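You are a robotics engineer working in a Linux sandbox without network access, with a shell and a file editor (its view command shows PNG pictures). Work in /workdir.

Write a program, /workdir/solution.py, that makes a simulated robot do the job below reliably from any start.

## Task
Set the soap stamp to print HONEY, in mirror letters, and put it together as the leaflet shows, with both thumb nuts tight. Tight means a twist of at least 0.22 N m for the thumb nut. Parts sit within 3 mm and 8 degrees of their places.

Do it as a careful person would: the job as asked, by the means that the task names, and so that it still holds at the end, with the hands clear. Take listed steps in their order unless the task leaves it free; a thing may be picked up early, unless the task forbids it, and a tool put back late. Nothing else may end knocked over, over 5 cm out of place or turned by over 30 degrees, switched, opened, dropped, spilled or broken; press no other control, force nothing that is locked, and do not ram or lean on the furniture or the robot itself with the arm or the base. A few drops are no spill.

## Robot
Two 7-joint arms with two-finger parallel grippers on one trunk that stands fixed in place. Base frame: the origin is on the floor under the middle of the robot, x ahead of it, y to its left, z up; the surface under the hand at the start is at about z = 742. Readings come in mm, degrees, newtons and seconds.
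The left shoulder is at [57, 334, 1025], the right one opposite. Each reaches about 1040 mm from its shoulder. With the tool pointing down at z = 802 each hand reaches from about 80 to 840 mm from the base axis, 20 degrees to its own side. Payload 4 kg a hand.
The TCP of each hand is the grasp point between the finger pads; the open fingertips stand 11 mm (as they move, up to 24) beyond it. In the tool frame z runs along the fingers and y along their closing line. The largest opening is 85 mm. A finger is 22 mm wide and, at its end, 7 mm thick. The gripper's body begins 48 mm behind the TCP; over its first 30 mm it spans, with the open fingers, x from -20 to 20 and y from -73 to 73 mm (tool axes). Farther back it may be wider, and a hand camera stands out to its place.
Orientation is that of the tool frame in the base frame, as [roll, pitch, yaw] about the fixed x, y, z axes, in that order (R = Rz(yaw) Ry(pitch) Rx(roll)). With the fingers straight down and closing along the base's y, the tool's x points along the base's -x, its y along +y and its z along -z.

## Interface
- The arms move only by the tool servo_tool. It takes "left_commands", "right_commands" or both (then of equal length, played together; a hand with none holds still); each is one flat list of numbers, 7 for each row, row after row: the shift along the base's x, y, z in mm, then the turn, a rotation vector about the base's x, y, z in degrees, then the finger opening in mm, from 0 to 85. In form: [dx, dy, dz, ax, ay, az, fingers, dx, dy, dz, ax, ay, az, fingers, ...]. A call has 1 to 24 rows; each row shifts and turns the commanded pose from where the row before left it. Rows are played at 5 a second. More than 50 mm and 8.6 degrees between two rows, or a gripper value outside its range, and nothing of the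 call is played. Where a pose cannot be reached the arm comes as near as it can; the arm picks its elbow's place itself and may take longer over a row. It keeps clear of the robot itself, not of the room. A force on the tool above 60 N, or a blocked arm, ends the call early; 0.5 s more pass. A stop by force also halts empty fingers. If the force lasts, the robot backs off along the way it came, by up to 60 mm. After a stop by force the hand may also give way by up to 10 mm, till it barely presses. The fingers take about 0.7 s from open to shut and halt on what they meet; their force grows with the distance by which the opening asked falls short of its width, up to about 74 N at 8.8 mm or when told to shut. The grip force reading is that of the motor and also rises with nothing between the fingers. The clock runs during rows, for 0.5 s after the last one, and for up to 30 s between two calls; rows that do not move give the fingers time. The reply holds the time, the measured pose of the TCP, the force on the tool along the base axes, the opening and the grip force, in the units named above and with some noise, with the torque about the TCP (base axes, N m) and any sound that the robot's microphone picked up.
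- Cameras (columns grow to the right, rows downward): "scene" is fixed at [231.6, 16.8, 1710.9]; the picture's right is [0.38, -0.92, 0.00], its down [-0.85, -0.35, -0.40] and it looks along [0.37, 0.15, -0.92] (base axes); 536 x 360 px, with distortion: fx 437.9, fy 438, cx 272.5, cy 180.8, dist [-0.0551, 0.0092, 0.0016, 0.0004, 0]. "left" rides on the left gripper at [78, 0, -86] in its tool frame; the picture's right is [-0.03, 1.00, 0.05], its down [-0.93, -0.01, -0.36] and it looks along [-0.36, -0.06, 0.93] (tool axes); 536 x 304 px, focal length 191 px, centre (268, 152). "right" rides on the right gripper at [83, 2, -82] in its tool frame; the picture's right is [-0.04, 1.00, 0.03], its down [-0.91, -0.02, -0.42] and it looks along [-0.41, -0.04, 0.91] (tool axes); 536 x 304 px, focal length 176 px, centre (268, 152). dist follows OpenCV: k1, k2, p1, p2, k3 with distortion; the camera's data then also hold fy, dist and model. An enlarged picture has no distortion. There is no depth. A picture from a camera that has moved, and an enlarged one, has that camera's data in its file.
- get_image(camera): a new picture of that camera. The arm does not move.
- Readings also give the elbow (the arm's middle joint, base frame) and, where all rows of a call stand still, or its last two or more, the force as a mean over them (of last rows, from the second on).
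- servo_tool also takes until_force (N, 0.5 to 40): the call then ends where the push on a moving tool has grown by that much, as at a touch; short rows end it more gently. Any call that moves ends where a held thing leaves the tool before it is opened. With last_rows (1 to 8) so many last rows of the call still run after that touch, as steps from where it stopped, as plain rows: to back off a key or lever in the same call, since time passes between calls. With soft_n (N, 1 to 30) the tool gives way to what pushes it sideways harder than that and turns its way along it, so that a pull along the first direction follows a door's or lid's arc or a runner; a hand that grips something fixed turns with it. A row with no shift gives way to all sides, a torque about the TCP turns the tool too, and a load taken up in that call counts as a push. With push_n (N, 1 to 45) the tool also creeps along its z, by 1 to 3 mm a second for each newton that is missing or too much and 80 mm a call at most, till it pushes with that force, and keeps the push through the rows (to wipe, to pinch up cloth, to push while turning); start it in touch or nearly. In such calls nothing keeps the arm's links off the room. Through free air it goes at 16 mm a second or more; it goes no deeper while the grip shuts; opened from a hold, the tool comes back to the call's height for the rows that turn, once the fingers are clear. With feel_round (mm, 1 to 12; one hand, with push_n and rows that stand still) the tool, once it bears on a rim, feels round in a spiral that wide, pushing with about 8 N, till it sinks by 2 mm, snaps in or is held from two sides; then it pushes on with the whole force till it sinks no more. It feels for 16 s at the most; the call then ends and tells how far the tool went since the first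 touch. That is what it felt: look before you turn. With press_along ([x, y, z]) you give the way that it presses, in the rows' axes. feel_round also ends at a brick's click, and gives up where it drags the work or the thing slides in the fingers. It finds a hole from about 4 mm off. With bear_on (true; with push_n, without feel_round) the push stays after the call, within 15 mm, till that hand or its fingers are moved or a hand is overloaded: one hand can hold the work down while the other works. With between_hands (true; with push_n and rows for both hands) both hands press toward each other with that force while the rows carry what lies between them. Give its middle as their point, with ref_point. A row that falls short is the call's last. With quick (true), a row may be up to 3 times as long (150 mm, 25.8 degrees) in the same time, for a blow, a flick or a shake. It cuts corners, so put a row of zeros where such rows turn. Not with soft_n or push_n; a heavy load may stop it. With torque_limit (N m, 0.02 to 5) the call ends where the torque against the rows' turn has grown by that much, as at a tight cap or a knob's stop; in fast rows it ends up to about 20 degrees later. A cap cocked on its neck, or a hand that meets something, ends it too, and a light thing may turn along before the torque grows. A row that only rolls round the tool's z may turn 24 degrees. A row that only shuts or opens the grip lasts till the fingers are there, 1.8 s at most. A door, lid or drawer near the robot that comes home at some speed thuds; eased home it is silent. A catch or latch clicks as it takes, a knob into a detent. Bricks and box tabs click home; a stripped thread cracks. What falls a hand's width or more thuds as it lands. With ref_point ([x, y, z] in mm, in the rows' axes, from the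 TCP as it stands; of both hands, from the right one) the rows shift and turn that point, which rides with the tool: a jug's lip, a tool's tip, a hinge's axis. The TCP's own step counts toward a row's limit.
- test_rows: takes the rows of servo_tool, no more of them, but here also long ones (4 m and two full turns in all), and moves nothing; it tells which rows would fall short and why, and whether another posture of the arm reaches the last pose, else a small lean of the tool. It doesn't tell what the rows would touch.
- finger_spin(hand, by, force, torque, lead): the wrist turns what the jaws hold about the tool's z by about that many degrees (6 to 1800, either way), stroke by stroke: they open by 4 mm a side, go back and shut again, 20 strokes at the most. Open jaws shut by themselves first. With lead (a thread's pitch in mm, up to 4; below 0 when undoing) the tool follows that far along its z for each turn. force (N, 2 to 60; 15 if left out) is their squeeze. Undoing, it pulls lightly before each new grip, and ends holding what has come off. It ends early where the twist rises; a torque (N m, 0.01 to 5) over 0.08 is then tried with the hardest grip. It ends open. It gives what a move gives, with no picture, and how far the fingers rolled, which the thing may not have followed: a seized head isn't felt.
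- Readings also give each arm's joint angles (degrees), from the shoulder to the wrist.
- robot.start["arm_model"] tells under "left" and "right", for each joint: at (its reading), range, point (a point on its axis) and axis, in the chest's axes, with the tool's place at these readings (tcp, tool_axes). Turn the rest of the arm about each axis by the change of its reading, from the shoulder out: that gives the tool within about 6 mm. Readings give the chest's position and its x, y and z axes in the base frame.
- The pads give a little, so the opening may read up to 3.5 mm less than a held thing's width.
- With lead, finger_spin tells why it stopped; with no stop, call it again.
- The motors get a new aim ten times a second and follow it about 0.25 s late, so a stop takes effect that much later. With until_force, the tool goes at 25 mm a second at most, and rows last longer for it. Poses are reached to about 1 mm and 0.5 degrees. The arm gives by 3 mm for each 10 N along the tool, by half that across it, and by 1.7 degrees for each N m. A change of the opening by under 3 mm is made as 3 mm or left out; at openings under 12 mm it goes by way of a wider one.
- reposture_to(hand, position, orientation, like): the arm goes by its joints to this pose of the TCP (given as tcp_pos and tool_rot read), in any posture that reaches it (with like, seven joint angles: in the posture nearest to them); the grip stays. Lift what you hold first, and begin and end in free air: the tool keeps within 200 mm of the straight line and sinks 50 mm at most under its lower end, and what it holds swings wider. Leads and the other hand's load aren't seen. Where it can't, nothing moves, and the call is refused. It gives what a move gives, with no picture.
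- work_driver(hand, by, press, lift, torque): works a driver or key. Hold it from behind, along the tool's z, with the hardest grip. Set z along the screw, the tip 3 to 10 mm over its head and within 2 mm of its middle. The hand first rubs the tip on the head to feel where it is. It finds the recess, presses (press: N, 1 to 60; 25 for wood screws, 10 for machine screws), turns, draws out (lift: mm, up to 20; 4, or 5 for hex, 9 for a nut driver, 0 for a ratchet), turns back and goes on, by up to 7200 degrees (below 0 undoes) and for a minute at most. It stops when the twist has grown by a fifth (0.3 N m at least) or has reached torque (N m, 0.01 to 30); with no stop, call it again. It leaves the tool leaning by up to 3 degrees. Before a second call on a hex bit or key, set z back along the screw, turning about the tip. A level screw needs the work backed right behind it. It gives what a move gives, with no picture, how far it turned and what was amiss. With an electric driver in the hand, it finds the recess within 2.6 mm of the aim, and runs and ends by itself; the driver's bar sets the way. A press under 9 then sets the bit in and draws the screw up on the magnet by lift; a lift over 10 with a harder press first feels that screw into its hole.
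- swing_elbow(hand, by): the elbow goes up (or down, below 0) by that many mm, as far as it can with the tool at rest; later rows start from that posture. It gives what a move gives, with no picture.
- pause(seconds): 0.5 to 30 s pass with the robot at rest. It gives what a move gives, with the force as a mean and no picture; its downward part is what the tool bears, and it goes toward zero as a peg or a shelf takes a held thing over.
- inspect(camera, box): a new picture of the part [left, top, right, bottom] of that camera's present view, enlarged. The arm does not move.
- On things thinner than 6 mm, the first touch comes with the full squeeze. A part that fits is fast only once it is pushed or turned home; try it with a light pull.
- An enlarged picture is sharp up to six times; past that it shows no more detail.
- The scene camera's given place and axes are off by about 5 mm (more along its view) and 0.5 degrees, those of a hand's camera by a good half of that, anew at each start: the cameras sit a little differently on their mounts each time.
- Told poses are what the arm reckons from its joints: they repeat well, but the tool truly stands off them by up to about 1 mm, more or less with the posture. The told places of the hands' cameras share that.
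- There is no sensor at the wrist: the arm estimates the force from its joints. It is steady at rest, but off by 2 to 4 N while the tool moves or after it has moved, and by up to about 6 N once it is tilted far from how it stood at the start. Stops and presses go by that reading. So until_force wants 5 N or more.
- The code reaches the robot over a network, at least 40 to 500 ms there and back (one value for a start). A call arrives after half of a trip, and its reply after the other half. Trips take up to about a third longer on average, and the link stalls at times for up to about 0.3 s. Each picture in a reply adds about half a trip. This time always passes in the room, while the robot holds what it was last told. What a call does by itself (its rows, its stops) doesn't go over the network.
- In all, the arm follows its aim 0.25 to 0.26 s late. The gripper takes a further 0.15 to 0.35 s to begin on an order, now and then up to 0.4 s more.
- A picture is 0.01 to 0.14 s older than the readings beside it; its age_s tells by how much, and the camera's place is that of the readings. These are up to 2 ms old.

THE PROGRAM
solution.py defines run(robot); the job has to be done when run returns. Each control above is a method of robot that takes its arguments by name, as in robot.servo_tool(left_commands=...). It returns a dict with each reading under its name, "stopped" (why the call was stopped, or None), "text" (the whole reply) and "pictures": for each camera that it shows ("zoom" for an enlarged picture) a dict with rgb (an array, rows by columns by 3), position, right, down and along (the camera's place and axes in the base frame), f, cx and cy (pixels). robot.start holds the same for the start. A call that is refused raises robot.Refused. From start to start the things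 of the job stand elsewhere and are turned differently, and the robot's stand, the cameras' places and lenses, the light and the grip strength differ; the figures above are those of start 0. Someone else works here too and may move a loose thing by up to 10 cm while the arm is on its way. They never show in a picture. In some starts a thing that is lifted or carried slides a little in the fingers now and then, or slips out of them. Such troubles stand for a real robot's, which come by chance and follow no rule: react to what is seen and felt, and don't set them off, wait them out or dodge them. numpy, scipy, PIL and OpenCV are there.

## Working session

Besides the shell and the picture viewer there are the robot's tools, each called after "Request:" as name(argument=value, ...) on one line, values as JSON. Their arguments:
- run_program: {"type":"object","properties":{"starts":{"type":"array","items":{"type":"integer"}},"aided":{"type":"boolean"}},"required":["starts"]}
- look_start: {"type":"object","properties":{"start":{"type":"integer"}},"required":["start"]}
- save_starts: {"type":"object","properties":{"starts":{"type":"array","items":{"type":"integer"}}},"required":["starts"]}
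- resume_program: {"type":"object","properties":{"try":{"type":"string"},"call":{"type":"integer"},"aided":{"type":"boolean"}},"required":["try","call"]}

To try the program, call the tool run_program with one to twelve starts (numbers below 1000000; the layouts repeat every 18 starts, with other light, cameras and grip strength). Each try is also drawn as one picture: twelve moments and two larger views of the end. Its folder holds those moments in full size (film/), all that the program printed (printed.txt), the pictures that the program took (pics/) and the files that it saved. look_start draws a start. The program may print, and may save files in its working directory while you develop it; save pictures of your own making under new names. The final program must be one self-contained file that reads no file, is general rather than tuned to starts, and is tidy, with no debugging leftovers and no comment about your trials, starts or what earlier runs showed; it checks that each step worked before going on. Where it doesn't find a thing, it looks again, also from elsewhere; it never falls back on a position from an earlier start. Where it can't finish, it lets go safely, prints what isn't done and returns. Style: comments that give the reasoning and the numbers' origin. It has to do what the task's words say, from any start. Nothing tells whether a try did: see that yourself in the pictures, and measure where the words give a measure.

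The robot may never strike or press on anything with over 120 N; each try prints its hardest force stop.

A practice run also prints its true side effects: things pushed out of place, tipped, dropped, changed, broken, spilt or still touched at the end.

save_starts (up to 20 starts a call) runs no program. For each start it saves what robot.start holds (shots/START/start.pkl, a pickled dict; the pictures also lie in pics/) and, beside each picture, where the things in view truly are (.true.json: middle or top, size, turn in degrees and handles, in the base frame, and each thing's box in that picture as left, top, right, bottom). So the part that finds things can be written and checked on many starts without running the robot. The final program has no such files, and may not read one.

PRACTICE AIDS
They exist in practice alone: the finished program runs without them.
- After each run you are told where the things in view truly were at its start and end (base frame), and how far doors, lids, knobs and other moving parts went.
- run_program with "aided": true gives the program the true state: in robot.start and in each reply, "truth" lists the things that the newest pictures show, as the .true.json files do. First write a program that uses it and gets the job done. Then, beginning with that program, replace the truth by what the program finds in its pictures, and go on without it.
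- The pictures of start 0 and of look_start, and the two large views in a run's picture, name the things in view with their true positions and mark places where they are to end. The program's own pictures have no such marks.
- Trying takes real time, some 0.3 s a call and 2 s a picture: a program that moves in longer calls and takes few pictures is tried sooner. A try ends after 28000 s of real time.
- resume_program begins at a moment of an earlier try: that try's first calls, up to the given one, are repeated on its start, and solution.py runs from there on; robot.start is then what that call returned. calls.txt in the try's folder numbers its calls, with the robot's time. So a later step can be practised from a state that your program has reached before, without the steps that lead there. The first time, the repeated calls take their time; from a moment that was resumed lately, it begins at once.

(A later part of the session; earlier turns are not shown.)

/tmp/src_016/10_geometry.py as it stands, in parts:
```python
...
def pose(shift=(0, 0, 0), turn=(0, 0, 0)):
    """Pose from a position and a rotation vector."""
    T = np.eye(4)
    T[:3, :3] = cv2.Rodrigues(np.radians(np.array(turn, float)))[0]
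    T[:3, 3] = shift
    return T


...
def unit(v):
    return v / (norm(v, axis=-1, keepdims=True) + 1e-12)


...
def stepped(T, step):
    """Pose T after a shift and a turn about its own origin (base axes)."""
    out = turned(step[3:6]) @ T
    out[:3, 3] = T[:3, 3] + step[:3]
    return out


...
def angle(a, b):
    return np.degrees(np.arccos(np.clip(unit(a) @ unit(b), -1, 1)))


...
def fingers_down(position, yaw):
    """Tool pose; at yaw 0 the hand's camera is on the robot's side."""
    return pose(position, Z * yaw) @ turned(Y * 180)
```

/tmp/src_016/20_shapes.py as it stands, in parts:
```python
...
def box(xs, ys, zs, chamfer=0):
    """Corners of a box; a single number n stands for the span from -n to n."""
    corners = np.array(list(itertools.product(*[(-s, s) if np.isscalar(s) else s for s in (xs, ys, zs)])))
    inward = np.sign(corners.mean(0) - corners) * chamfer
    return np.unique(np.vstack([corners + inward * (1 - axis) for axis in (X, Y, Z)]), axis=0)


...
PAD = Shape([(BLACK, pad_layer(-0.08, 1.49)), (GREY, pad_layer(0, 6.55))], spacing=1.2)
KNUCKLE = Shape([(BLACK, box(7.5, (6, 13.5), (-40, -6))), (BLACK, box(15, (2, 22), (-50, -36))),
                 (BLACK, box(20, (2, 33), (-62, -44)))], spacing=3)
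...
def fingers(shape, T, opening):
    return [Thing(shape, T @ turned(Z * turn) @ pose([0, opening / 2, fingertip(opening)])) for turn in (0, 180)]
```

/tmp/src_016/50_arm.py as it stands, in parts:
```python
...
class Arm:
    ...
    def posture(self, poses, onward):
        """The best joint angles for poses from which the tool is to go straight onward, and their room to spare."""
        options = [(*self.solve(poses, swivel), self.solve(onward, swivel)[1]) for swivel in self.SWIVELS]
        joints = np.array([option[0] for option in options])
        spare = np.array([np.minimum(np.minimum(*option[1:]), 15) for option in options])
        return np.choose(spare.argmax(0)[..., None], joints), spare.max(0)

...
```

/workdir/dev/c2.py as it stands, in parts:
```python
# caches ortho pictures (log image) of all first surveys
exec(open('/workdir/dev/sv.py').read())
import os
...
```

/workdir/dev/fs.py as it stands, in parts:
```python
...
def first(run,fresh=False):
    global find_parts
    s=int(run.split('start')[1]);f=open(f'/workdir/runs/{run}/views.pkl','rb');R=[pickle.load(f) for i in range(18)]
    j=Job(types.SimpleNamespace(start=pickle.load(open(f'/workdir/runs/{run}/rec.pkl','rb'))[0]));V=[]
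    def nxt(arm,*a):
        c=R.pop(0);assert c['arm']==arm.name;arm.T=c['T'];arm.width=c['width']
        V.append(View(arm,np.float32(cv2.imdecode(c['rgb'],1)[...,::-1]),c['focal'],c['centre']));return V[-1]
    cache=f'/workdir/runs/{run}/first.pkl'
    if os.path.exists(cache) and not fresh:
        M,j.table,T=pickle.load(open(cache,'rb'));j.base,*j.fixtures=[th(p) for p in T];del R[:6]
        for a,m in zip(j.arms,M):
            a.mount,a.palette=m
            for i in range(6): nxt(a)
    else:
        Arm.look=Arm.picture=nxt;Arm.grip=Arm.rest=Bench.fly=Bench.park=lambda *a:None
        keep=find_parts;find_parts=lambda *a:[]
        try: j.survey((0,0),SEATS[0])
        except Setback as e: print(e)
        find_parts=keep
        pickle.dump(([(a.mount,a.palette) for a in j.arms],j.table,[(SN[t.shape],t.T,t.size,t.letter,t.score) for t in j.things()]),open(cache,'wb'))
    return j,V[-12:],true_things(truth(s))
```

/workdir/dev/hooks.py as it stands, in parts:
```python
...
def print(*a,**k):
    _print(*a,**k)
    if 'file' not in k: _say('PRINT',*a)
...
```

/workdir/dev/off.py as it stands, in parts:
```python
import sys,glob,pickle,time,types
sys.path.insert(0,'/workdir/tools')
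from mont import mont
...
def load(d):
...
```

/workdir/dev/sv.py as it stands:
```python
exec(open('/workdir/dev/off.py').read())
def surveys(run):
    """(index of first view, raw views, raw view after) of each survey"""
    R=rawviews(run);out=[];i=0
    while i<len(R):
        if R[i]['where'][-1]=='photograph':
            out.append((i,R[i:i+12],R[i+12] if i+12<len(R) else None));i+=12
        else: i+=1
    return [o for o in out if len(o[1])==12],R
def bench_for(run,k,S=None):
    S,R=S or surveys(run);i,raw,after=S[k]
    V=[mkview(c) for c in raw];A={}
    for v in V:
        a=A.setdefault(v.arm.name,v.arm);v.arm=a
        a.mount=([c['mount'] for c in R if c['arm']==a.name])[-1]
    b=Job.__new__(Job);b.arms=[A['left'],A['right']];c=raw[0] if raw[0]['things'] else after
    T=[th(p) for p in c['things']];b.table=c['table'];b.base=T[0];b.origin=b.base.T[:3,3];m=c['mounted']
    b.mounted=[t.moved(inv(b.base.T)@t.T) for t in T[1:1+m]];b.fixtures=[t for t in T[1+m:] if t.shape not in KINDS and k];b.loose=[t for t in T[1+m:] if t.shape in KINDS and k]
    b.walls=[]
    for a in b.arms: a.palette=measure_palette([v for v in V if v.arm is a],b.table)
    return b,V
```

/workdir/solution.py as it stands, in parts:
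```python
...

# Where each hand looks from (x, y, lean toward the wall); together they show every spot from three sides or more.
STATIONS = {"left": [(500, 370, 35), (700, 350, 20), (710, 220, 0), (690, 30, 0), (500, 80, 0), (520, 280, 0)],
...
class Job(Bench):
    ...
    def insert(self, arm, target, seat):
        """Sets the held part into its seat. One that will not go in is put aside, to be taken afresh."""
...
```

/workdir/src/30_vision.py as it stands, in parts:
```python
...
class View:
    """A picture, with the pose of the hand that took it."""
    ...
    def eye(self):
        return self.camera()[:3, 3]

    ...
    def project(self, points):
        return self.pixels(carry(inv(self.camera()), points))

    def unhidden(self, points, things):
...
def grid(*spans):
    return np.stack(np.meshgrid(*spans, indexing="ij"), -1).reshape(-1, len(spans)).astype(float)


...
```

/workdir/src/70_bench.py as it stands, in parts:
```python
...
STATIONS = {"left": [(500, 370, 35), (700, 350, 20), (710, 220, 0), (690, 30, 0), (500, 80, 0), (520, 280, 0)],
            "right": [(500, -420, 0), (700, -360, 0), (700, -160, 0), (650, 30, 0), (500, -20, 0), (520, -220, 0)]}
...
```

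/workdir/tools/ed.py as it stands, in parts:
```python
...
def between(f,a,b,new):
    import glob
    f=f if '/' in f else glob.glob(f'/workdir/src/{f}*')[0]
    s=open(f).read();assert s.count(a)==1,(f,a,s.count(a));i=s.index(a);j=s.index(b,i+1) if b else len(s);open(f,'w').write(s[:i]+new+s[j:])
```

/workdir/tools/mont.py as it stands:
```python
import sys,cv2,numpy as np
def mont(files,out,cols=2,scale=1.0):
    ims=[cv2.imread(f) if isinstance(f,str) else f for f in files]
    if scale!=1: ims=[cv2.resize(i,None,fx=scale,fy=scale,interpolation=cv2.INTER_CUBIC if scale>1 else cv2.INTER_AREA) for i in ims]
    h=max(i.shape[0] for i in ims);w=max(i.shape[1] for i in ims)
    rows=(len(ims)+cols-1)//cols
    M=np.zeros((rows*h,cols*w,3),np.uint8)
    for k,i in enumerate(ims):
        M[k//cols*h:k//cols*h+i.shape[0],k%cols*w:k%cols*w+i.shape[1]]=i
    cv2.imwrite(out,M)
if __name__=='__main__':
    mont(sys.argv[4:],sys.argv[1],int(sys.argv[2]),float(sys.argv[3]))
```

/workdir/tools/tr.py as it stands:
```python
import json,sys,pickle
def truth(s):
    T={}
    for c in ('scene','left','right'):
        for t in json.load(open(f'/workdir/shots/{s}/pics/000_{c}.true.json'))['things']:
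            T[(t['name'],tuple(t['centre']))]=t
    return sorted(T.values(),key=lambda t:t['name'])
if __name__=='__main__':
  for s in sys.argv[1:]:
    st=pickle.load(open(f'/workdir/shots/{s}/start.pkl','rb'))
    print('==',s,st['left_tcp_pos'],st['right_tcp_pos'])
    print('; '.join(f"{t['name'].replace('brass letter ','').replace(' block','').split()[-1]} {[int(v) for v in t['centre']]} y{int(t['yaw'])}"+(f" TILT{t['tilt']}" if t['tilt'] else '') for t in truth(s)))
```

View /workdir/pics/n2.png

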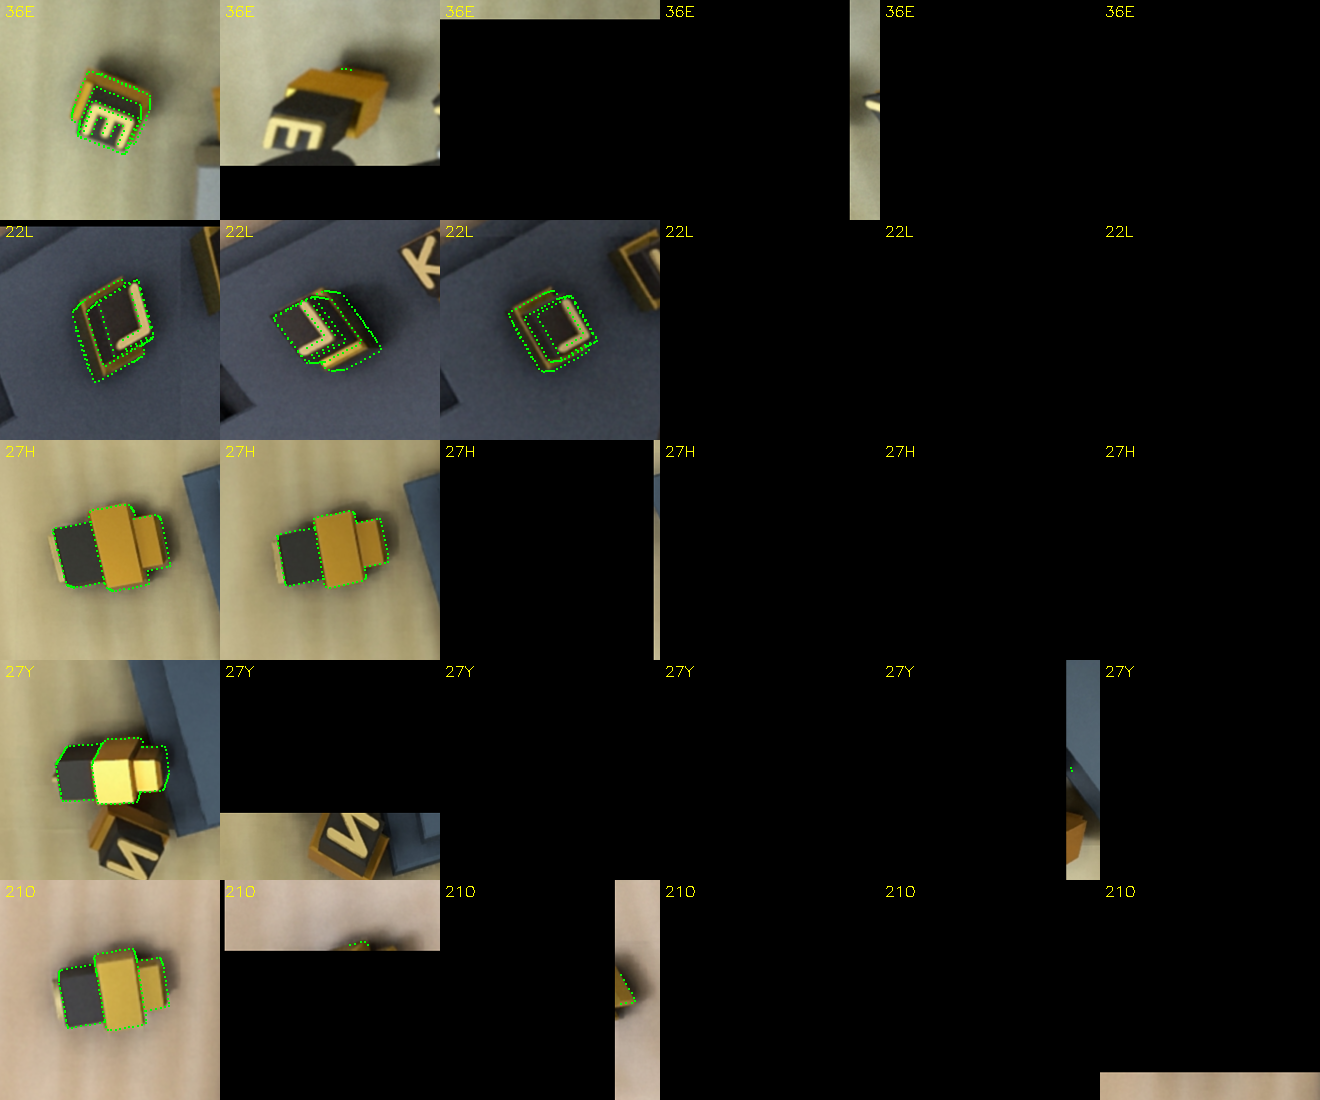

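```bash
cd /workdir && cat > dev/cov.py <<'E'
exec(open('/workdir/dev/off.py').read())
AR=[]
for s in range(58):
    st=pickle.load(open(f'/workdir/shots/{s}/start.pkl','rb'));r=types.SimpleNamespace(start=st);AR.append({h:Arm(r,h) for h in('left','right')})
GX,GY=np.arange(360,861,25),np.arange(-475,551,25);P=grid(GX,GY,[762])
def station(h,x,y,lean,yaw=None):
    far=x>600;T=fingers_down([x+20*far,y,972],(1 if h=='left' else -1)*(-90 if yaw is None else yaw))
    return stepped(T,[0,0,0,lean,-15*far,0])
def sees(a,T,box=(67,0,469,228)):
    v=View.__new__(View);v.arm=a;v.tool=T;v.focal=a.focal;v.centre=np.array([268,152]);v.hand=fingers(PAD,T,85)+fingers(KNUCKLE,T,85)
    u=v.project(P);m=((u>np.array(box[:2])+10)&(u<np.array(box[2:])-10)).all(1)&(unit(v.eye()-P)[:,2]>.55)
    m[m]=v.unhidden(P[m],v.hand);return m
def show(ST,box=(67,0,469,228)):
    C=np.array([sum(sees(A[h],station(h,*s),box)*1 for h in ST for s in ST[h]) for A in AR[:40]])
    M=np.percentile(C,5,axis=0).reshape(len(GX),-1)
    for x,r in list(zip(GX,M))[::-1]: print(x,''.join('%d'%v for v in r[::-1]))
if __name__=='__main__':
    print('focal',np.percentile([A[h].focal for A in AR for h in A],[0,10,50,90,100]),'pitch',np.percentile([angle(A[h].mount[:3,2],Z) for A in AR for h in A],[0,10,50,90,100]))
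    show(STATIONS)
    print();show({'left':[(520,280,0)]});print();show({'left':[(710,220,0)]})
E
python dev/cov.py
```

```text
focal [165.5  170.85 188.35 206.5  210.  ] pitch [20.5  21.63 25.47 29.34 30.43]
860 111111111222122234433333343222222111111110
835 111111111221112344443333443322222211111110
810 111111112221123344444344444322222211111110
785 122221111222223344444444454332222222211111
760 122222221332223355554444454322333322222111
735 122222222332223355554455554332333332222221
710 122222222332223445554445554332233433222222
685 122222222232223445544445544332233433222222
660 122222232222223344444444544332223333222222
635 122222222222223445444444553322223333222221
610 122222222322223355544444553322223333222221
585 112222232221222345544444554322223333222211
560 111112232111112345444444554321112333211111
535 111111122111111344333344543221112222111111
510 111111121111111234333323342211111222111111
485 111111121111111224222222232211111222111111
460 111111121111111223222222232211111222111111
435 111111121111111223222222232211111222111111
410 111111121111111223222222232211111222111111
385 111111111111111222222222222211111222111111
360 111111111111111221222222212211111122111111

860 000000000000000000000000000000000000000000
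835 000000000000000000000000000000000000000000
810 000000000000001110000000000000000000000000
785 000000000000111110000000000000000000000000
760 000000000111111110000000000000000000000000
735 000000001111111110000000000000000000000000
710 000000011111111110000000000000000000000000
685 000000011111111110000000000000000000000000
660 000000011111111110000000000000000000000000
635 000000011111111111000000000000000000000000
610 000000011111111111000000000000000000000000
585 000000011111111111000000000000000000000000
560 000000011111111111000000000000000000000000
535 000000011111111111000000000000000000000000
510 000000011111111111000000000000000000000000
485 000000011111111111000000000000000000000000
460 000000011111111111000000000000000000000000
435 000000011111111111000000000000000000000000
410 000000011111111111000000000000000000000000
385 000000011111111110000000000000000000000000
360 000000011111111110000000000000000000000000

860 000000000111111111111000000000000000000000
835 000000000111111111111000000000000000000000
810 000000000111111111111000000000000000000000
785 000000000111111111110000000000000000000000
760 000000000011111111110000000000000000000000
735 000000000011111111110000000000000000000000
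710 000000000011111111110000000000000000000000
685 000000000011111111100000000000000000000000
660 000000000011111111000000000000000000000000
635 000000000011111111000000000000000000000000
610 000000000011111111000000000000000000000000
585 000000000000111111000000000000000000000000
560 000000000000000111000000000000000000000000
535 000000000000000000000000000000000000000000
510 000000000000000000000000000000000000000000
485 000000000000000000000000000000000000000000
460 000000000000000000000000000000000000000000
435 000000000000000000000000000000000000000000
410 000000000000000000000000000000000000000000
385 000000000000000000000000000000000000000000
360 000000000000000000000000000000000000000000
```

```bash
cd /workdir && cat > /tmp/a.py <<'E'
__name__='x';exec(open('/workdir/dev/cov.py').read())
ST={'left':[(520,370,18),(700,370,18),(700,340,0),(700,225,0),(700,110,0),(520,95,0),(520,215,0),(520,335,0)],
    'right':[(520,-420,0),(700,-390,0),(700,-275,0),(700,-160,0),(690,-45,0),(520,-70,0),(520,-190,0),(520,-305,0)]}
show(ST)
for h in ST:
    a=AR[31][h]
    for w in (560,495):
        if h=='left': a.wall=w
        print(h,[round(float(min(a.posture(pose([*s,0])@station(h,*p),pose([*s,0])@station(h,*p))[1] for s in [(0, 0), (-30, -50), (20, 0), (-40, 20), (10, -70)]))) for p in ST[h]])
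E
python /tmp/a.py
```

```text
860 111122222333333333444444434333333322221111
835 111122223332333324444344444333333322221111
810 111122223332344434554454544434343333221111
785 111123334443344434554455544445444433332111
760 222223344553445544554455644445444544432221
735 222223444554445544564455644455445544443222
710 122224444554446444564445544555545644443222
685 122224444544445444544445444455545544443222
660 122224444444444444444444444455544544443222
635 122224444444435444344443544455544544443222
610 122224444544444444444444544455544554443222
585 112223444444444444454444544455544544433221
560 111123333443334444454444543344433443332211
535 111112222333333333444433432234322333222111
510 111112222232223322333333322233322332222111
485 111112222232222322233223322233322332222111
460 011112222232222322233223322233222332222111
435 011112222232223322232222322233222332222111
410 011112222222223222232222322233222332222111
385 011112222222222222212222122223222232222111
360 011112222222222222212222122222222232222111
left [15, 15, 15, 15, 15, 15, 15, 15]
left [0, 0, 10, 15, 15, 15, 15, 12]
right [15, 15, 15, 15, 15, 15, 15, 15]
right [15, 15, 15, 15, 15, 15, 15, 15]
```

```bash
cd /workdir && python - <<'E'
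import sys;sys.path.insert(0,'/workdir/tools');from ed import *
between('70','# Where each hand looks from','STOCK = ','''# Where each hand looks from (x, y, lean to the left). A picture spans 250 mm in y, so every spot shows in two to four.
STATIONS = {"left": [(510, 370, 18), (690, 370, 18), (690, 340, 0), (690, 225, 0), (690, 110, 0),
                     (510, 95, 0), (510, 215, 0), (510, 335, 0)],
            "right": [(510, -420, 0), (690, -390, 0), (690, -275, 0), (690, -160, 0), (690, -45, 0),
                      (510, -70, 0), (510, -190, 0), (510, -305, 0)]}
''')
between('/workdir/dev/sv.py','    while i<len(R):','def bench_for','''    n=12 if run<'021' else 16
    while i<len(R):
        if R[i]['where'][-1]=='photograph':
            out.append((i,R[i:i+n],R[i+n] if i+n<len(R) else None));i+=n
        else: i+=1
    return [o for o in out if len(o[1])==n],R
''')
for f in ('r1','fs'):
    sub(f'/workdir/dev/{f}.py',"R=[pickle.load(f) for i in range(18)]","n=6 if run<'021' else 8;STATIONS.update(left=[(0,0,0)]*n,right=[(0,0,0)]*n);R=[pickle.load(f) for i in range(6+2*n)]")
E
sed -n '800,816p' runs/020_start21/calls.txt | cut -c1-120
cat > dev/xd.py <<'E'
import numpy as np
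def run(robot):
    st=robot.start
    h=min(('left','right'),key=lambda h:st[h+'_tcp_pos'][2]);P=np.array(st[h+'_tcp_pos']);F=open('log.txt','w')
    def tr(tag,r):
        t=robot.get_image(camera=h)['truth']
        n=min((x for x in t if 'nut' in x['name']),key=lambda x:np.linalg.norm(np.array(x['centre'][:2])-P[:2]),default=None)
        b=[x for x in t if 'base' in x['name']]
        print(tag,'p',np.round(r[h+'_tcp_pos']-P,1),'yaw',r[h+'_tool_rot'][2],'w',r[h+'_gripper_width'],'Fz',r[h+'_wrist_force'][2],'Tz',r[h+'_torque'][2],'| nut',n and (n['centre'][2],n['yaw']),'base',b and b[0]['yaw'],r.get('fingers rolled'),r.get('strokes'),(r['stopped'] or '')[:60],file=F,flush=True)
    def play(rows,**k): return robot.servo_tool(**{h+'_commands':[float(v) for r in rows for v in r]},**k)
    def turn(d,n,o,dz=0): return [[0,0,dz/n,0,0,d/n,o]]*n
    def nip(by,back=0,push=15):
        play(turn(back,3,36));r=play(turn(0,3,0));q=r[h+'_torque'][2]
        r=play(turn(0,4,0)+turn(-by,max(3,int(abs(by)/1.5)) if abs(by)<20 else 12,0),push_n=push)
        tr('nip %d (Tz0 %.2f)'%(by,q),r);r=play(turn(0,3,36))
    tr('start',st)
    tr('spin',robot.finger_spin(hand=h,by=720,force=20,torque=.08,lead=1.25))
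    nip(6,15);nip(6);nip(6);nip(6);nip(6,0,25)
    tr('spin on tight',robot.finger_spin(hand=h,by=40,force=20,torque=.08,lead=1.25))
    tr('spin on tight',robot.finger_spin(hand=h,by=40,force=20,torque=.08))
    nip(-60);
    tr('spin',robot.finger_spin(hand=h,by=120,force=20,torque=.08,lead=1.25))
    nip(20,15)
    play(turn(0,5,42,50))
E
cp dev/xd.py solution.py
```

```text
800 1133.9 s servo_tool
801 1134.8 s servo_tool
802 1135.8 s servo_tool
803 1136.7 s servo_tool
804 1197.8 s finger_spin
805 1199.2 s servo_tool
806 1200.1 s servo_tool
807 1201.0 s servo_tool
808 1202.0 s servo_tool
809 1265.1 s finger_spin
810 1266.6 s servo_tool
811 1300.6 s finger_spin
812 1302.1 s servo_tool
813 1303.6 s servo_tool
814 1307.1 s servo_tool
815 1308.9 s servo_tool
816 1310.6 s servo_tool
```

```bash
cd /workdir && cmp dev/xd.py solution.py && echo same; grep -n "STATIONS = " src/70*
```

```text
same
6:STATIONS = {"left": [(510, 370, 18), (690, 370, 18), (690, 340, 0), (690, 225, 0), (690, 110, 0),
```

Request:
resume_program(try="020_start21", call=808, aided=true)

```text
start 21: the program ran to its end; ended at 1337 s after 45 calls; force stops 0; side effects: none; picture: runs/021_start21/film.png
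truly, at the start (base frame, mm): stamp base middle [664.0, -10.0, 767.0], turned -1.0 degrees; brass letter h block middle [768.0, 142.0, 755.0], turned 2.0 degrees; brass letter o block middle [537.0, 271.0, 746.0], turned 11.0 degrees; brass letter n block middle [639.0, 113.0, 749.0], turned 177.0 degrees; brass letter e block middle [614.0, 276.0, 763.0], turned 92.0 degrees; brass letter y block middle [752.0, 228.0, 755.0], turned 64.0 degrees; window clamp middle [733.0, -247.0, 763.0], turned 96.0 degrees; black spacer middle [575.0, -228.0, 753.0], turned 77.0 degrees; red bar guide middle [654.0, -183.0, 756.0], turned -81.0 degrees; black spacer middle [591.0, -293.0, 753.0], turned 7.0 degrees; red bar guide middle [650.0, -283.0, 756.0], turned -94.0 degrees; thumb nut middle [605.0, -175.0, 754.0], turned -130.0 degrees; thumb nut middle [557.0, -335.0, 754.0], turned 128.0 degrees; brass letter l block middle [616.0, 202.0, 763.0], turned 92.0 degrees; brass letter k block middle [615.0, 239.0, 763.0], turned -88.0 degrees; type board middle [657.0, 222.0, 747.0], turned -88.0 degrees
truly, at the end (base frame, mm): stamp base middle [596.0, -60.0, 767.0], turned -68.0 degrees; brass letter h block middle [607.0, -86.0, 768.0], turned -68.0 degrees; brass letter o block middle [601.0, -74.0, 768.0], turned 112.0 degrees; brass letter n block middle [596.0, -61.0, 768.0], turned -68.0 degrees; brass letter e block middle [591.0, -48.0, 768.0], turned -68.0 degrees; brass letter y block middle [586.0, -35.0, 768.0], turned -68.0 degrees; window clamp middle [596.0, -61.0, 776.0], turned -67.0 degrees; black spacer middle [570.0, 2.0, 765.0], turned 23.0 degrees; red bar guide middle [618.0, -113.0, 786.0], turned -68.0 degrees; black spacer middle [622.0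, -124.0, 765.0], turned -49.0 degrees; red bar guide middle [574.0, -7.0, 785.0], turned 112.0 degrees; thumb nut middle [602.0, -186.0, 754.0], turned -128.0 degrees; thumb nut middle [570.0, 3.0, 795.0], turned -28.0 degrees; brass letter l block middle [616.0, 202.0, 763.0], turned 92.0 degrees; brass letter k block middle [615.0, 239.0, 763.0], turned -88.0 degrees; type board middle [657.0, 222.0, 747.0], turned -88.0 degrees
```

```bash
cd /workdir && cat $(ls -d runs/02*_start21 | tail -1)/log.txt
```

```text
start p [0. 0. 0.] yaw -151.9 w 35.1 Fz -0.1 Tz 0.0 | nut (795.0, 147.0) base -1.0 None None 
spin p [-0.3  0.3 -1.2] yaw -62.6 w 41.3 Fz -2.0 Tz 0.1 | nut (795.0, 55.0) base -1.0 71.0 3 the twist at the wrist rose to the torque asked for
nip 6 (Tz0 0.08) p [ 0.7  0.7 -1.1] yaw -53.1 w 27.3 Fz 15.2 Tz 0.07 | nut (795.0, 49.0) base -1.0 None None 
nip 6 (Tz0 0.00) p [ 2.4  2.3 -1.3] yaw -58.8 w 27.3 Fz 14.1 Tz 0.2 | nut (795.0, 43.0) base -2.0 None None 
nip 6 (Tz0 0.12) p [ 4.2  4.  -1. ] yaw -64.7 w 27.3 Fz 14.2 Tz 0.21 | nut (795.0, 38.0) base -3.0 None None 
nip 6 (Tz0 0.18) p [ 6.6  6.1 -1.1] yaw -71.1 w 27.3 Fz 17.8 Tz 0.33 | nut (795.0, 31.0) base -7.0 None None 
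nip 6 (Tz0 0.01) p [10.6  9.1 -1.1] yaw -76.6 w 27.3 Fz 27.0 Tz 0.54 | nut (795.0, 26.0) base -10.0 None None 
spin on tight p [11.   9.  -1.2] yaw -116.4 w 41.0 Fz -0.9 Tz 0.13 | nut (795.0, -14.0) base -50.0 40.0 2 
spin on tight p [10.2  8.7 -0.9] yaw -82.0 w 40.2 Fz 0.4 Tz 0.01 | nut (795.0, -25.0) base -66.0 11.0 2 the twist at the wrist rose to the torque asked for
nip -60 (Tz0 0.04) p [11.6  9.7 -0.6] yaw -22.0 w 27.7 Fz 13.7 Tz 0.05 | nut (795.0, 35.0) base -66.0 None None 
spin p [11.1  9.9 -0.9] yaw -28.8 w 41.0 Fz -1.4 Tz 0.15 | nut (795.0, -9.0) base -66.0 38.0 2 the twist at the wrist rose to the torque asked for
nip 20 (Tz0 0.07) p [14.1 11.5 -1. ] yaw -33.1 w 27.7 Fz 15.1 Tz 0.32 | nut (795.0, -28.0) base -68.0 None None 
```

```bash
cd /workdir && wc -l src/*.py && cat mk.sh && cat src/80_job.py
```

```text
   85 src/10_geometry.py
  199 src/20_shapes.py
  287 src/30_vision.py
  245 src/40_finding.py
  203 src/50_arm.py
  133 src/60_planning.py
  172 src/70_bench.py
  269 src/80_job.py
 1593 total
#!/bin/bash
cd /workdir; cat src/*.py "$@" dev/hooks.py > solution.py; python -c "import ast;ast.parse(open('solution.py').read())"
# ---------------------------------------------------------------------------
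# The job
# ---------------------------------------------------------------------------

# Places in the base's frame, in the leaflet's order. Mirrored, the word runs from right to left.
# entry: the height at which the part's foot meets its pocket or stud. A nut first rests on the stud's chamfer.
Seat = collections.namedtuple("Seat", "shape letter x z yaw entry")
SEATS = ([Seat(BLOCK, letter, (i - 2) * POCKET_PITCH, 12.3, 0, BASE_TOP) for i, letter in enumerate("HONEY"[::-1])]
         + [Seat(SPACER, None, x, BASE_TOP, 0, STUD_TOP) for x in (-STUD_X, STUD_X)]
         + [Seat(CLAMP, None, 0, 33, 0, STUD_TOP)]
         + [Seat(GUIDE, None, x, 39, 180 * (x < 0), STUD_TOP) for x in (-STUD_X, STUD_X)]
         + [Seat(NUT, None, x, 59, 0, STUD_TOP) for x in (-STUD_X, STUD_X)])
NUT_HOME, THREAD_PITCH = 51, 1.25  # the nut's foot on the guide; the studs are M8
TWIST = 0.3  # N m: 0.22 is asked for, and the wrist's reading errs by about 0.1
NIP = 15  # degrees more, as that reading is also noisy; a seated nut gains about 0.015 N m a degree
SQUEEZE = 7  # mm under a part's width, which is about 60 N
LEEWAY = 2.5  # mm; the task allows 3
SEEN = 0.25  # from close by, a part's likeness is 0.4 or more, and that of an empty place under 0.2
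MAX_DRAG = 44  # the base has to end within 50 mm of where it stood
PROUD = 3.2  # a part that is in feels up to 2 mm too high; the lowest rim, the clamp's rail, is 5 mm high
MAX_LIFTS, MAX_LOOKS = 80, 6  # lifts in all (12 would do), and looks over the table between two of them


class Job(Bench):
    lifts = looks = 0
    begun = None  # the seat whose nut was turned last

    def sits(self, part, seat):
        """Whether the part is in the seat; a nut may be anywhere on its thread."""
        misses = np.array([step_between(goal.T, part.T) for goal in alike(self.seated(seat))])
        if seat.shape is NUT:
            misses[:, 2], misses[:, 5] = np.maximum(misses[:, 2], 0), 0
        return part.score > SEEN and any(norm(miss[:3]) < LEEWAY and norm(miss[3:]) < 8 for miss in misses)

    def lift_of(self, part):
        return self.table + CARRY - part.bottom()

    def examine(self, arm, part, poses):
        """Looks at a loose part from the tool poses, and corrects where it is taken to be."""
        others, views, seen = self.things(part), [], part
        for T in poses:
            arm.move(T)
            views.append(arm.look(part.corners(), 10))
            guess = search([seen], views, others, 1, grid(around(5, 1), around(5, 1), [0]))
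            seen = best_fit(guess, views, others, reaches=(1, 0.7, 0.5, 0.4), rise=0)
            if likeness(seen, views[-1:], others, 1.2)[0] < SEEN or norm(seen.middle() - part.middle()) > 4:
                raise Setback(f"the {named(part)} is not where it should be")
        if not taken(seen.middle() * (1 - Z), [self.base]):
            seen = second_opinion(seen, views, others)
        if part.shape is BLOCK:
            seen = read_letter(seen, views, others)
        part.T, part.letter, part.score = seen.T, seen.letter, seen.score

    def pick(self, arm, part, grasp):
        """Lifts the part, unless a close look at it calls for another plan."""
        lift, before = self.lift_of(part), copy.copy(part)
        self.hover(arm, part.T @ grasp.T, lift)
        arm.grip(grasp.width + 40)  # out of the camera's way
        self.examine(arm, part, [raised(part.T @ grasp.T, height) for height in (lift, min(lift, 45))])
        if before.score < SEEN or part.letter != before.letter or norm(step_between(before.T, part.T)[3:]) > 20:
            return False
        arm.grip(grasp.width + PLAY)
        if arm.lower(part.T @ grasp.T, 8) > 2:
            raise Setback(f"the fingers met something on their way to the {named(part)}")
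        arm.grip(grasp.width - SQUEEZE)
        if abs(arm.width - grasp.width) > 2:
            arm.grip(max(arm.width, grasp.width) + PLAY)
            raise Setback(f"the fingers did not close squarely on the {named(part)}")
        self.loose.remove(part)
        self.lifts, self.looks = self.lifts + 1, 0
        arm.hold(part, grasp, self.things())
        arm.move(raised(arm.T, 12), 3)
        arm.move(raised(arm.T, lift - 12))
        return True

    def let_go(self, arm, level):
        """Opens the fingers, draws the hand up and sees that the part stays where it is, its origin at that level."""
        part, arm.held = levelled(arm.load()), None
        part.T[2, 3] = level
        self.loose.append(part)
        arm.grip(arm.width + PLAY)
        poses = [raised(arm.T, height) for height in (35, max(60, self.lift_of(part)))]
        arm.move(poses[0], 6)
        arm.grip(arm.width + 30)
        self.examine(arm, part, poses)
        return part

    def put_down(self, arm, target):
        self.hover(arm, target.T @ inv(arm.held.T), self.lift_of(target))
        arm.look_past_load(target.corners())
        arm.settle(raised(target.T @ inv(arm.held.T), 40))
        if arm.lower(raised(target.T @ inv(arm.held.T), -3), 6) > 8:
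            self.wood[np.hypot(CHART_X[:, None] - target.T[0, 3], CHART_Y - target.T[1, 3]) < 30] = 0
            raise Setback(f"something lies where the {named(target)} was to be put down")
        self.let_go(arm, target.T[2, 3])

    def insert(self, arm, target, seat):
        """Sets the held part into its seat. One that will not go in is put aside, to be taken afresh."""
        def tool(height):
            return raised(self.base.T @ local @ inv(arm.held.T), height)

        local, entry = inv(self.base.T) @ target.T, (seat.entry - seat.z) * self.base.size
        lift = self.lift_of(target)
        views = [self.sight_base(arm, tool(0), lift)]
        arm.move(tool(lift))
        for nudge in 1.5 * np.array([0 * X, 0 * X, Y, -Y, X, -X]):  # the chamfers catch a part from about that far
            arm.move(tool(entry + 10))
            views.append(arm.look_past_load(carry(self.base.placing(), BASE_DETAILS.corners)))
            self.base = self.refit(self.base, views)
            aside = pose(self.base.T[:3, :3] @ nudge)
            arm.settle(aside @ tool(entry + 4))
            # A stop on a chamfer passes once the part has slid down it, so the hand presses a second time.
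            if any(arm.lower(aside @ tool(-4), 12) < 4 + PROUD for _ in range(2)):
                if not self.sits(self.let_go(arm, target.T[2, 3]), seat):
                    raise Setback(f"the {named(seat)} does not sit right")
                return
            arm.move(raised(arm.T, tool(entry + 10)[2, 3] - arm.T[2, 3]), 3)
            views = []
        arm.move(tool(lift))
        self.put_aside(arm)

    def sight_base(self, arm, T, lift):
        """Brings the load over the base and sees whether this has shifted. A wide load is first held aside."""
        aside = unit(T[:3, 1] * (1 - Z)) * 60 * (arm.held.shape.radius > 30)
        self.hover(arm, pose(aside * np.sign(aside @ (arm.shoulder - T[:3, 3]))) @ T, lift)
        view = arm.look_past_load(self.base.corners())
        seen = self.seek_base([self.base], [view])
        shift = norm(step_between(T, seen.T @ inv(self.base.T) @ T)[:3])
        if seen.score < 0.4 or shift > 7:  # where it is, the score is 0.6 or more
            raise Setback("the stamp base is not where it was")
        if shift > 1.5:  # less than that may be the error of a single view
            self.base = seen
        return view

    def put_aside(self, arm):
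        part = arm.load()
        spot = self.free_spot(part)
        self.put_down(arm, part.moved(pose(spot - np.r_[part.middle()[:2], part.bottom()]) @ part.T))

    def over_stud(self, x, height):
        """The arm that can best hold its tool upright at that height of the stud, the tool's pose, and its room to spare."""
        options = []
        for arm, yaw in itertools.product(self.arms, range(0, 360, 30)):
            T = self.base.at(fingers_down([x, 0, height], yaw))
            joints, spare = arm.posture(raised(T, 75), T)
            options.append((spare - abs(joints[6]) / 100 - norm(T[:3, 3] - arm.T[:3, 3]) / 200, arm, T))
        return max(options, key=lambda option: option[0])

    def draw_base_nearer(self):
        """A nut is turned with the tool upright. If a stud is too far out for that, the base is drawn in by the other."""
        (spare, _, far), (_, arm, near) = sorted((self.over_stud(x, STUD_TOP) for x in (-STUD_X, STUD_X)),
                                                 key=lambda option: option[0])
        pull = unit(near[:3, 3] - far[:3, 3])
        way = 0
        rim = carry(self.base.placing(), BASE.skin[:, 0])
        while (norm(self.base.T[:3, 3] + (way + 2) * pull - self.origin) <= MAX_DRAG
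               and all(thing.gap(rim + (way + 2) * pull).min() > min(2, thing.gap(rim).min() - 1)
                       for thing in self.fixtures + self.loose)):
            way += 2
        if spare > 0 or way < 6:
            return
        self.hover(arm, near, 60)
        arm.grip(30)
        self.base = self.refit(self.base, [arm.look(self.base.corners())])
        if arm.lower(near, 8) > 2:
            raise Setback("the fingers met something on their way to the stud")
        arm.grip(0)
        arm.move(pose(way * pull) @ arm.T, 2)
        self.base = self.base.moved(pose(pull * (pull @ step_between(near, arm.T)[:3])) @ self.base.T)
        arm.grip(60)
        arm.move(raised(arm.T, 70))
        self.base = self.seek_base([self.base], [arm.look(self.base.corners(), 10)])

    def nip(self, arm, width, degrees):
        """Turns the nut by a set angle. The hand presses on it meanwhile, so that the base does not turn along."""
        arm.move(arm.T @ turned(-Z * degrees))
        arm.grip(0)
        if abs(arm.width - width) > 3:
            arm.grip(max(arm.width, width) + PLAY)
            raise Setback("the fingers did not close squarely on the thumb nut")
        arm.play([np.zeros(6)] * 4 + [np.r_[0, 0, 0, -Z * degrees / 10]] * 10, push_n=15)
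        arm.grip(width + PLAY)

    def tighten(self, nut, seat):
        """Runs the nut down until the wrist feels the twist, checks by the turns that it is home, and nips it up."""
        _, arm, T = self.over_stud(seat.x, NUT_HOME + 9)  # the fingertips stay just over the guide's lip
        width, home = HOLDS[NUT][0].width * nut.size, self.table + NUT_HOME * nut.size
        T = raised(T, fingertip(width))
        self.hover(arm, T, 50)
        arm.grip(width + PLAY)
        if arm.lower(raised(T, nut.T[2, 3] - home), 8) > 2:
            raise Setback("the fingers met something on their way to the thumb nut")
        if self.begun is seat:  # on a nut that is tight already, the wrist would feel no rise and spin the base
            self.nip(arm, width, -60)
        self.begun = seat
        for _ in range(6):  # two turns at a time; the way down is about seven
            arm.settle(frame(T[:3, 3] + (nut.T[2, 3] - home) * Z, arm.T[:3, 0], -Z))
            reply = arm.call("finger_spin", hand=arm.name, by=720, force=20, torque=TWIST, lead=THREAD_PITCH)
            nut.T[2, 3] = max(home, nut.T[2, 3] - reply["fingers rolled"] / 360 * THREAD_PITCH)
            if reply["stopped"]:
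                break
        if "torque asked for" not in (reply["stopped"] or "") or nut.T[2, 3] > home + LEEWAY:
            raise Setback("the thumb nut does not run home")
        self.nip(arm, width, NIP)
        arm.move(raised(arm.T, 50))

    def advance(self, seat):
        """Takes one step toward filling the seat."""
        fitting = [part for part in self.loose if part.shape is seat.shape and part.letter == seat.letter]
        unread = [part for part in self.loose if part.shape is seat.shape and not part.letter]
        for part in fitting:
            if self.sits(part, seat):
                if seat.shape is NUT:
                    self.tighten(part, seat)
                self.loose.remove(part)
                self.mounted.append(part.moved(inv(self.base.T) @ part.T))
                return
        if not fitting + unread:
            raise Setback(f"the {named(seat)} is nowhere to be seen")
        if len(self.mounted) == 5:
            self.draw_base_nearer()
        part = max(fitting or unread, key=lambda t: t.score)
        spot = self.free_spot(part)
        goals = alike(self.seated(seat)) if fitting else set_aside(part, spot, [Z])
        transfer = plan_transfer(self.arms, part, goals, self.things(part), spot, seat.shape is NUT)
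        part.T = transfer.part.T
        if self.pick(transfer.arm, part, transfer.grasp):
            if fitting and transfer.final:
                self.insert(transfer.arm, transfer.target, seat)
            else:
                self.put_down(transfer.arm, transfer.target)

    def back_off(self):
        """Draws the hands straight up and puts down what they hold."""
        for arm in self.arms:
            rise = self.lift_of(arm.load()) if arm.held else self.table + CARRY + 30 - arm.T[2, 3]
            arm.move(raised(arm.T, max(0, rise)), 5)
            if arm.held:
                self.put_aside(arm)

    def assemble(self):
        """Works through the seats in their order; after any setback the table is looked over from other places."""
        shifts = itertools.cycle([(0, 0), (-30, -50), (20, 0), (-40, 20), (10, -70)])
        informed = False
        while len(self.mounted) < len(SEATS) and self.lifts < MAX_LIFTS and (informed or self.looks < MAX_LOOKS):
            seat = SEATS[len(self.mounted)]
            try:
                if not informed:
                    self.looks += 1
                    self.back_off()
                    self.survey(next(shifts), seat)
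                self.advance(seat)
                informed = True
            except Setback as setback:
                print(f"Looking again: {setback}.")
                informed = False


def run(robot):
    job = Job(robot)
    job.assemble()
    try:
        job.back_off()
        for arm in job.arms:
            job.park(arm)
    except Setback as setback:
        print(f"The hands are not clear: {setback}.")
    missing = [named(seat) for seat in SEATS[len(job.mounted):]]
    print(f"Not done: {', '.join(missing)}." if missing else "The stamp is set to HONEY and both nuts are tight.")
```

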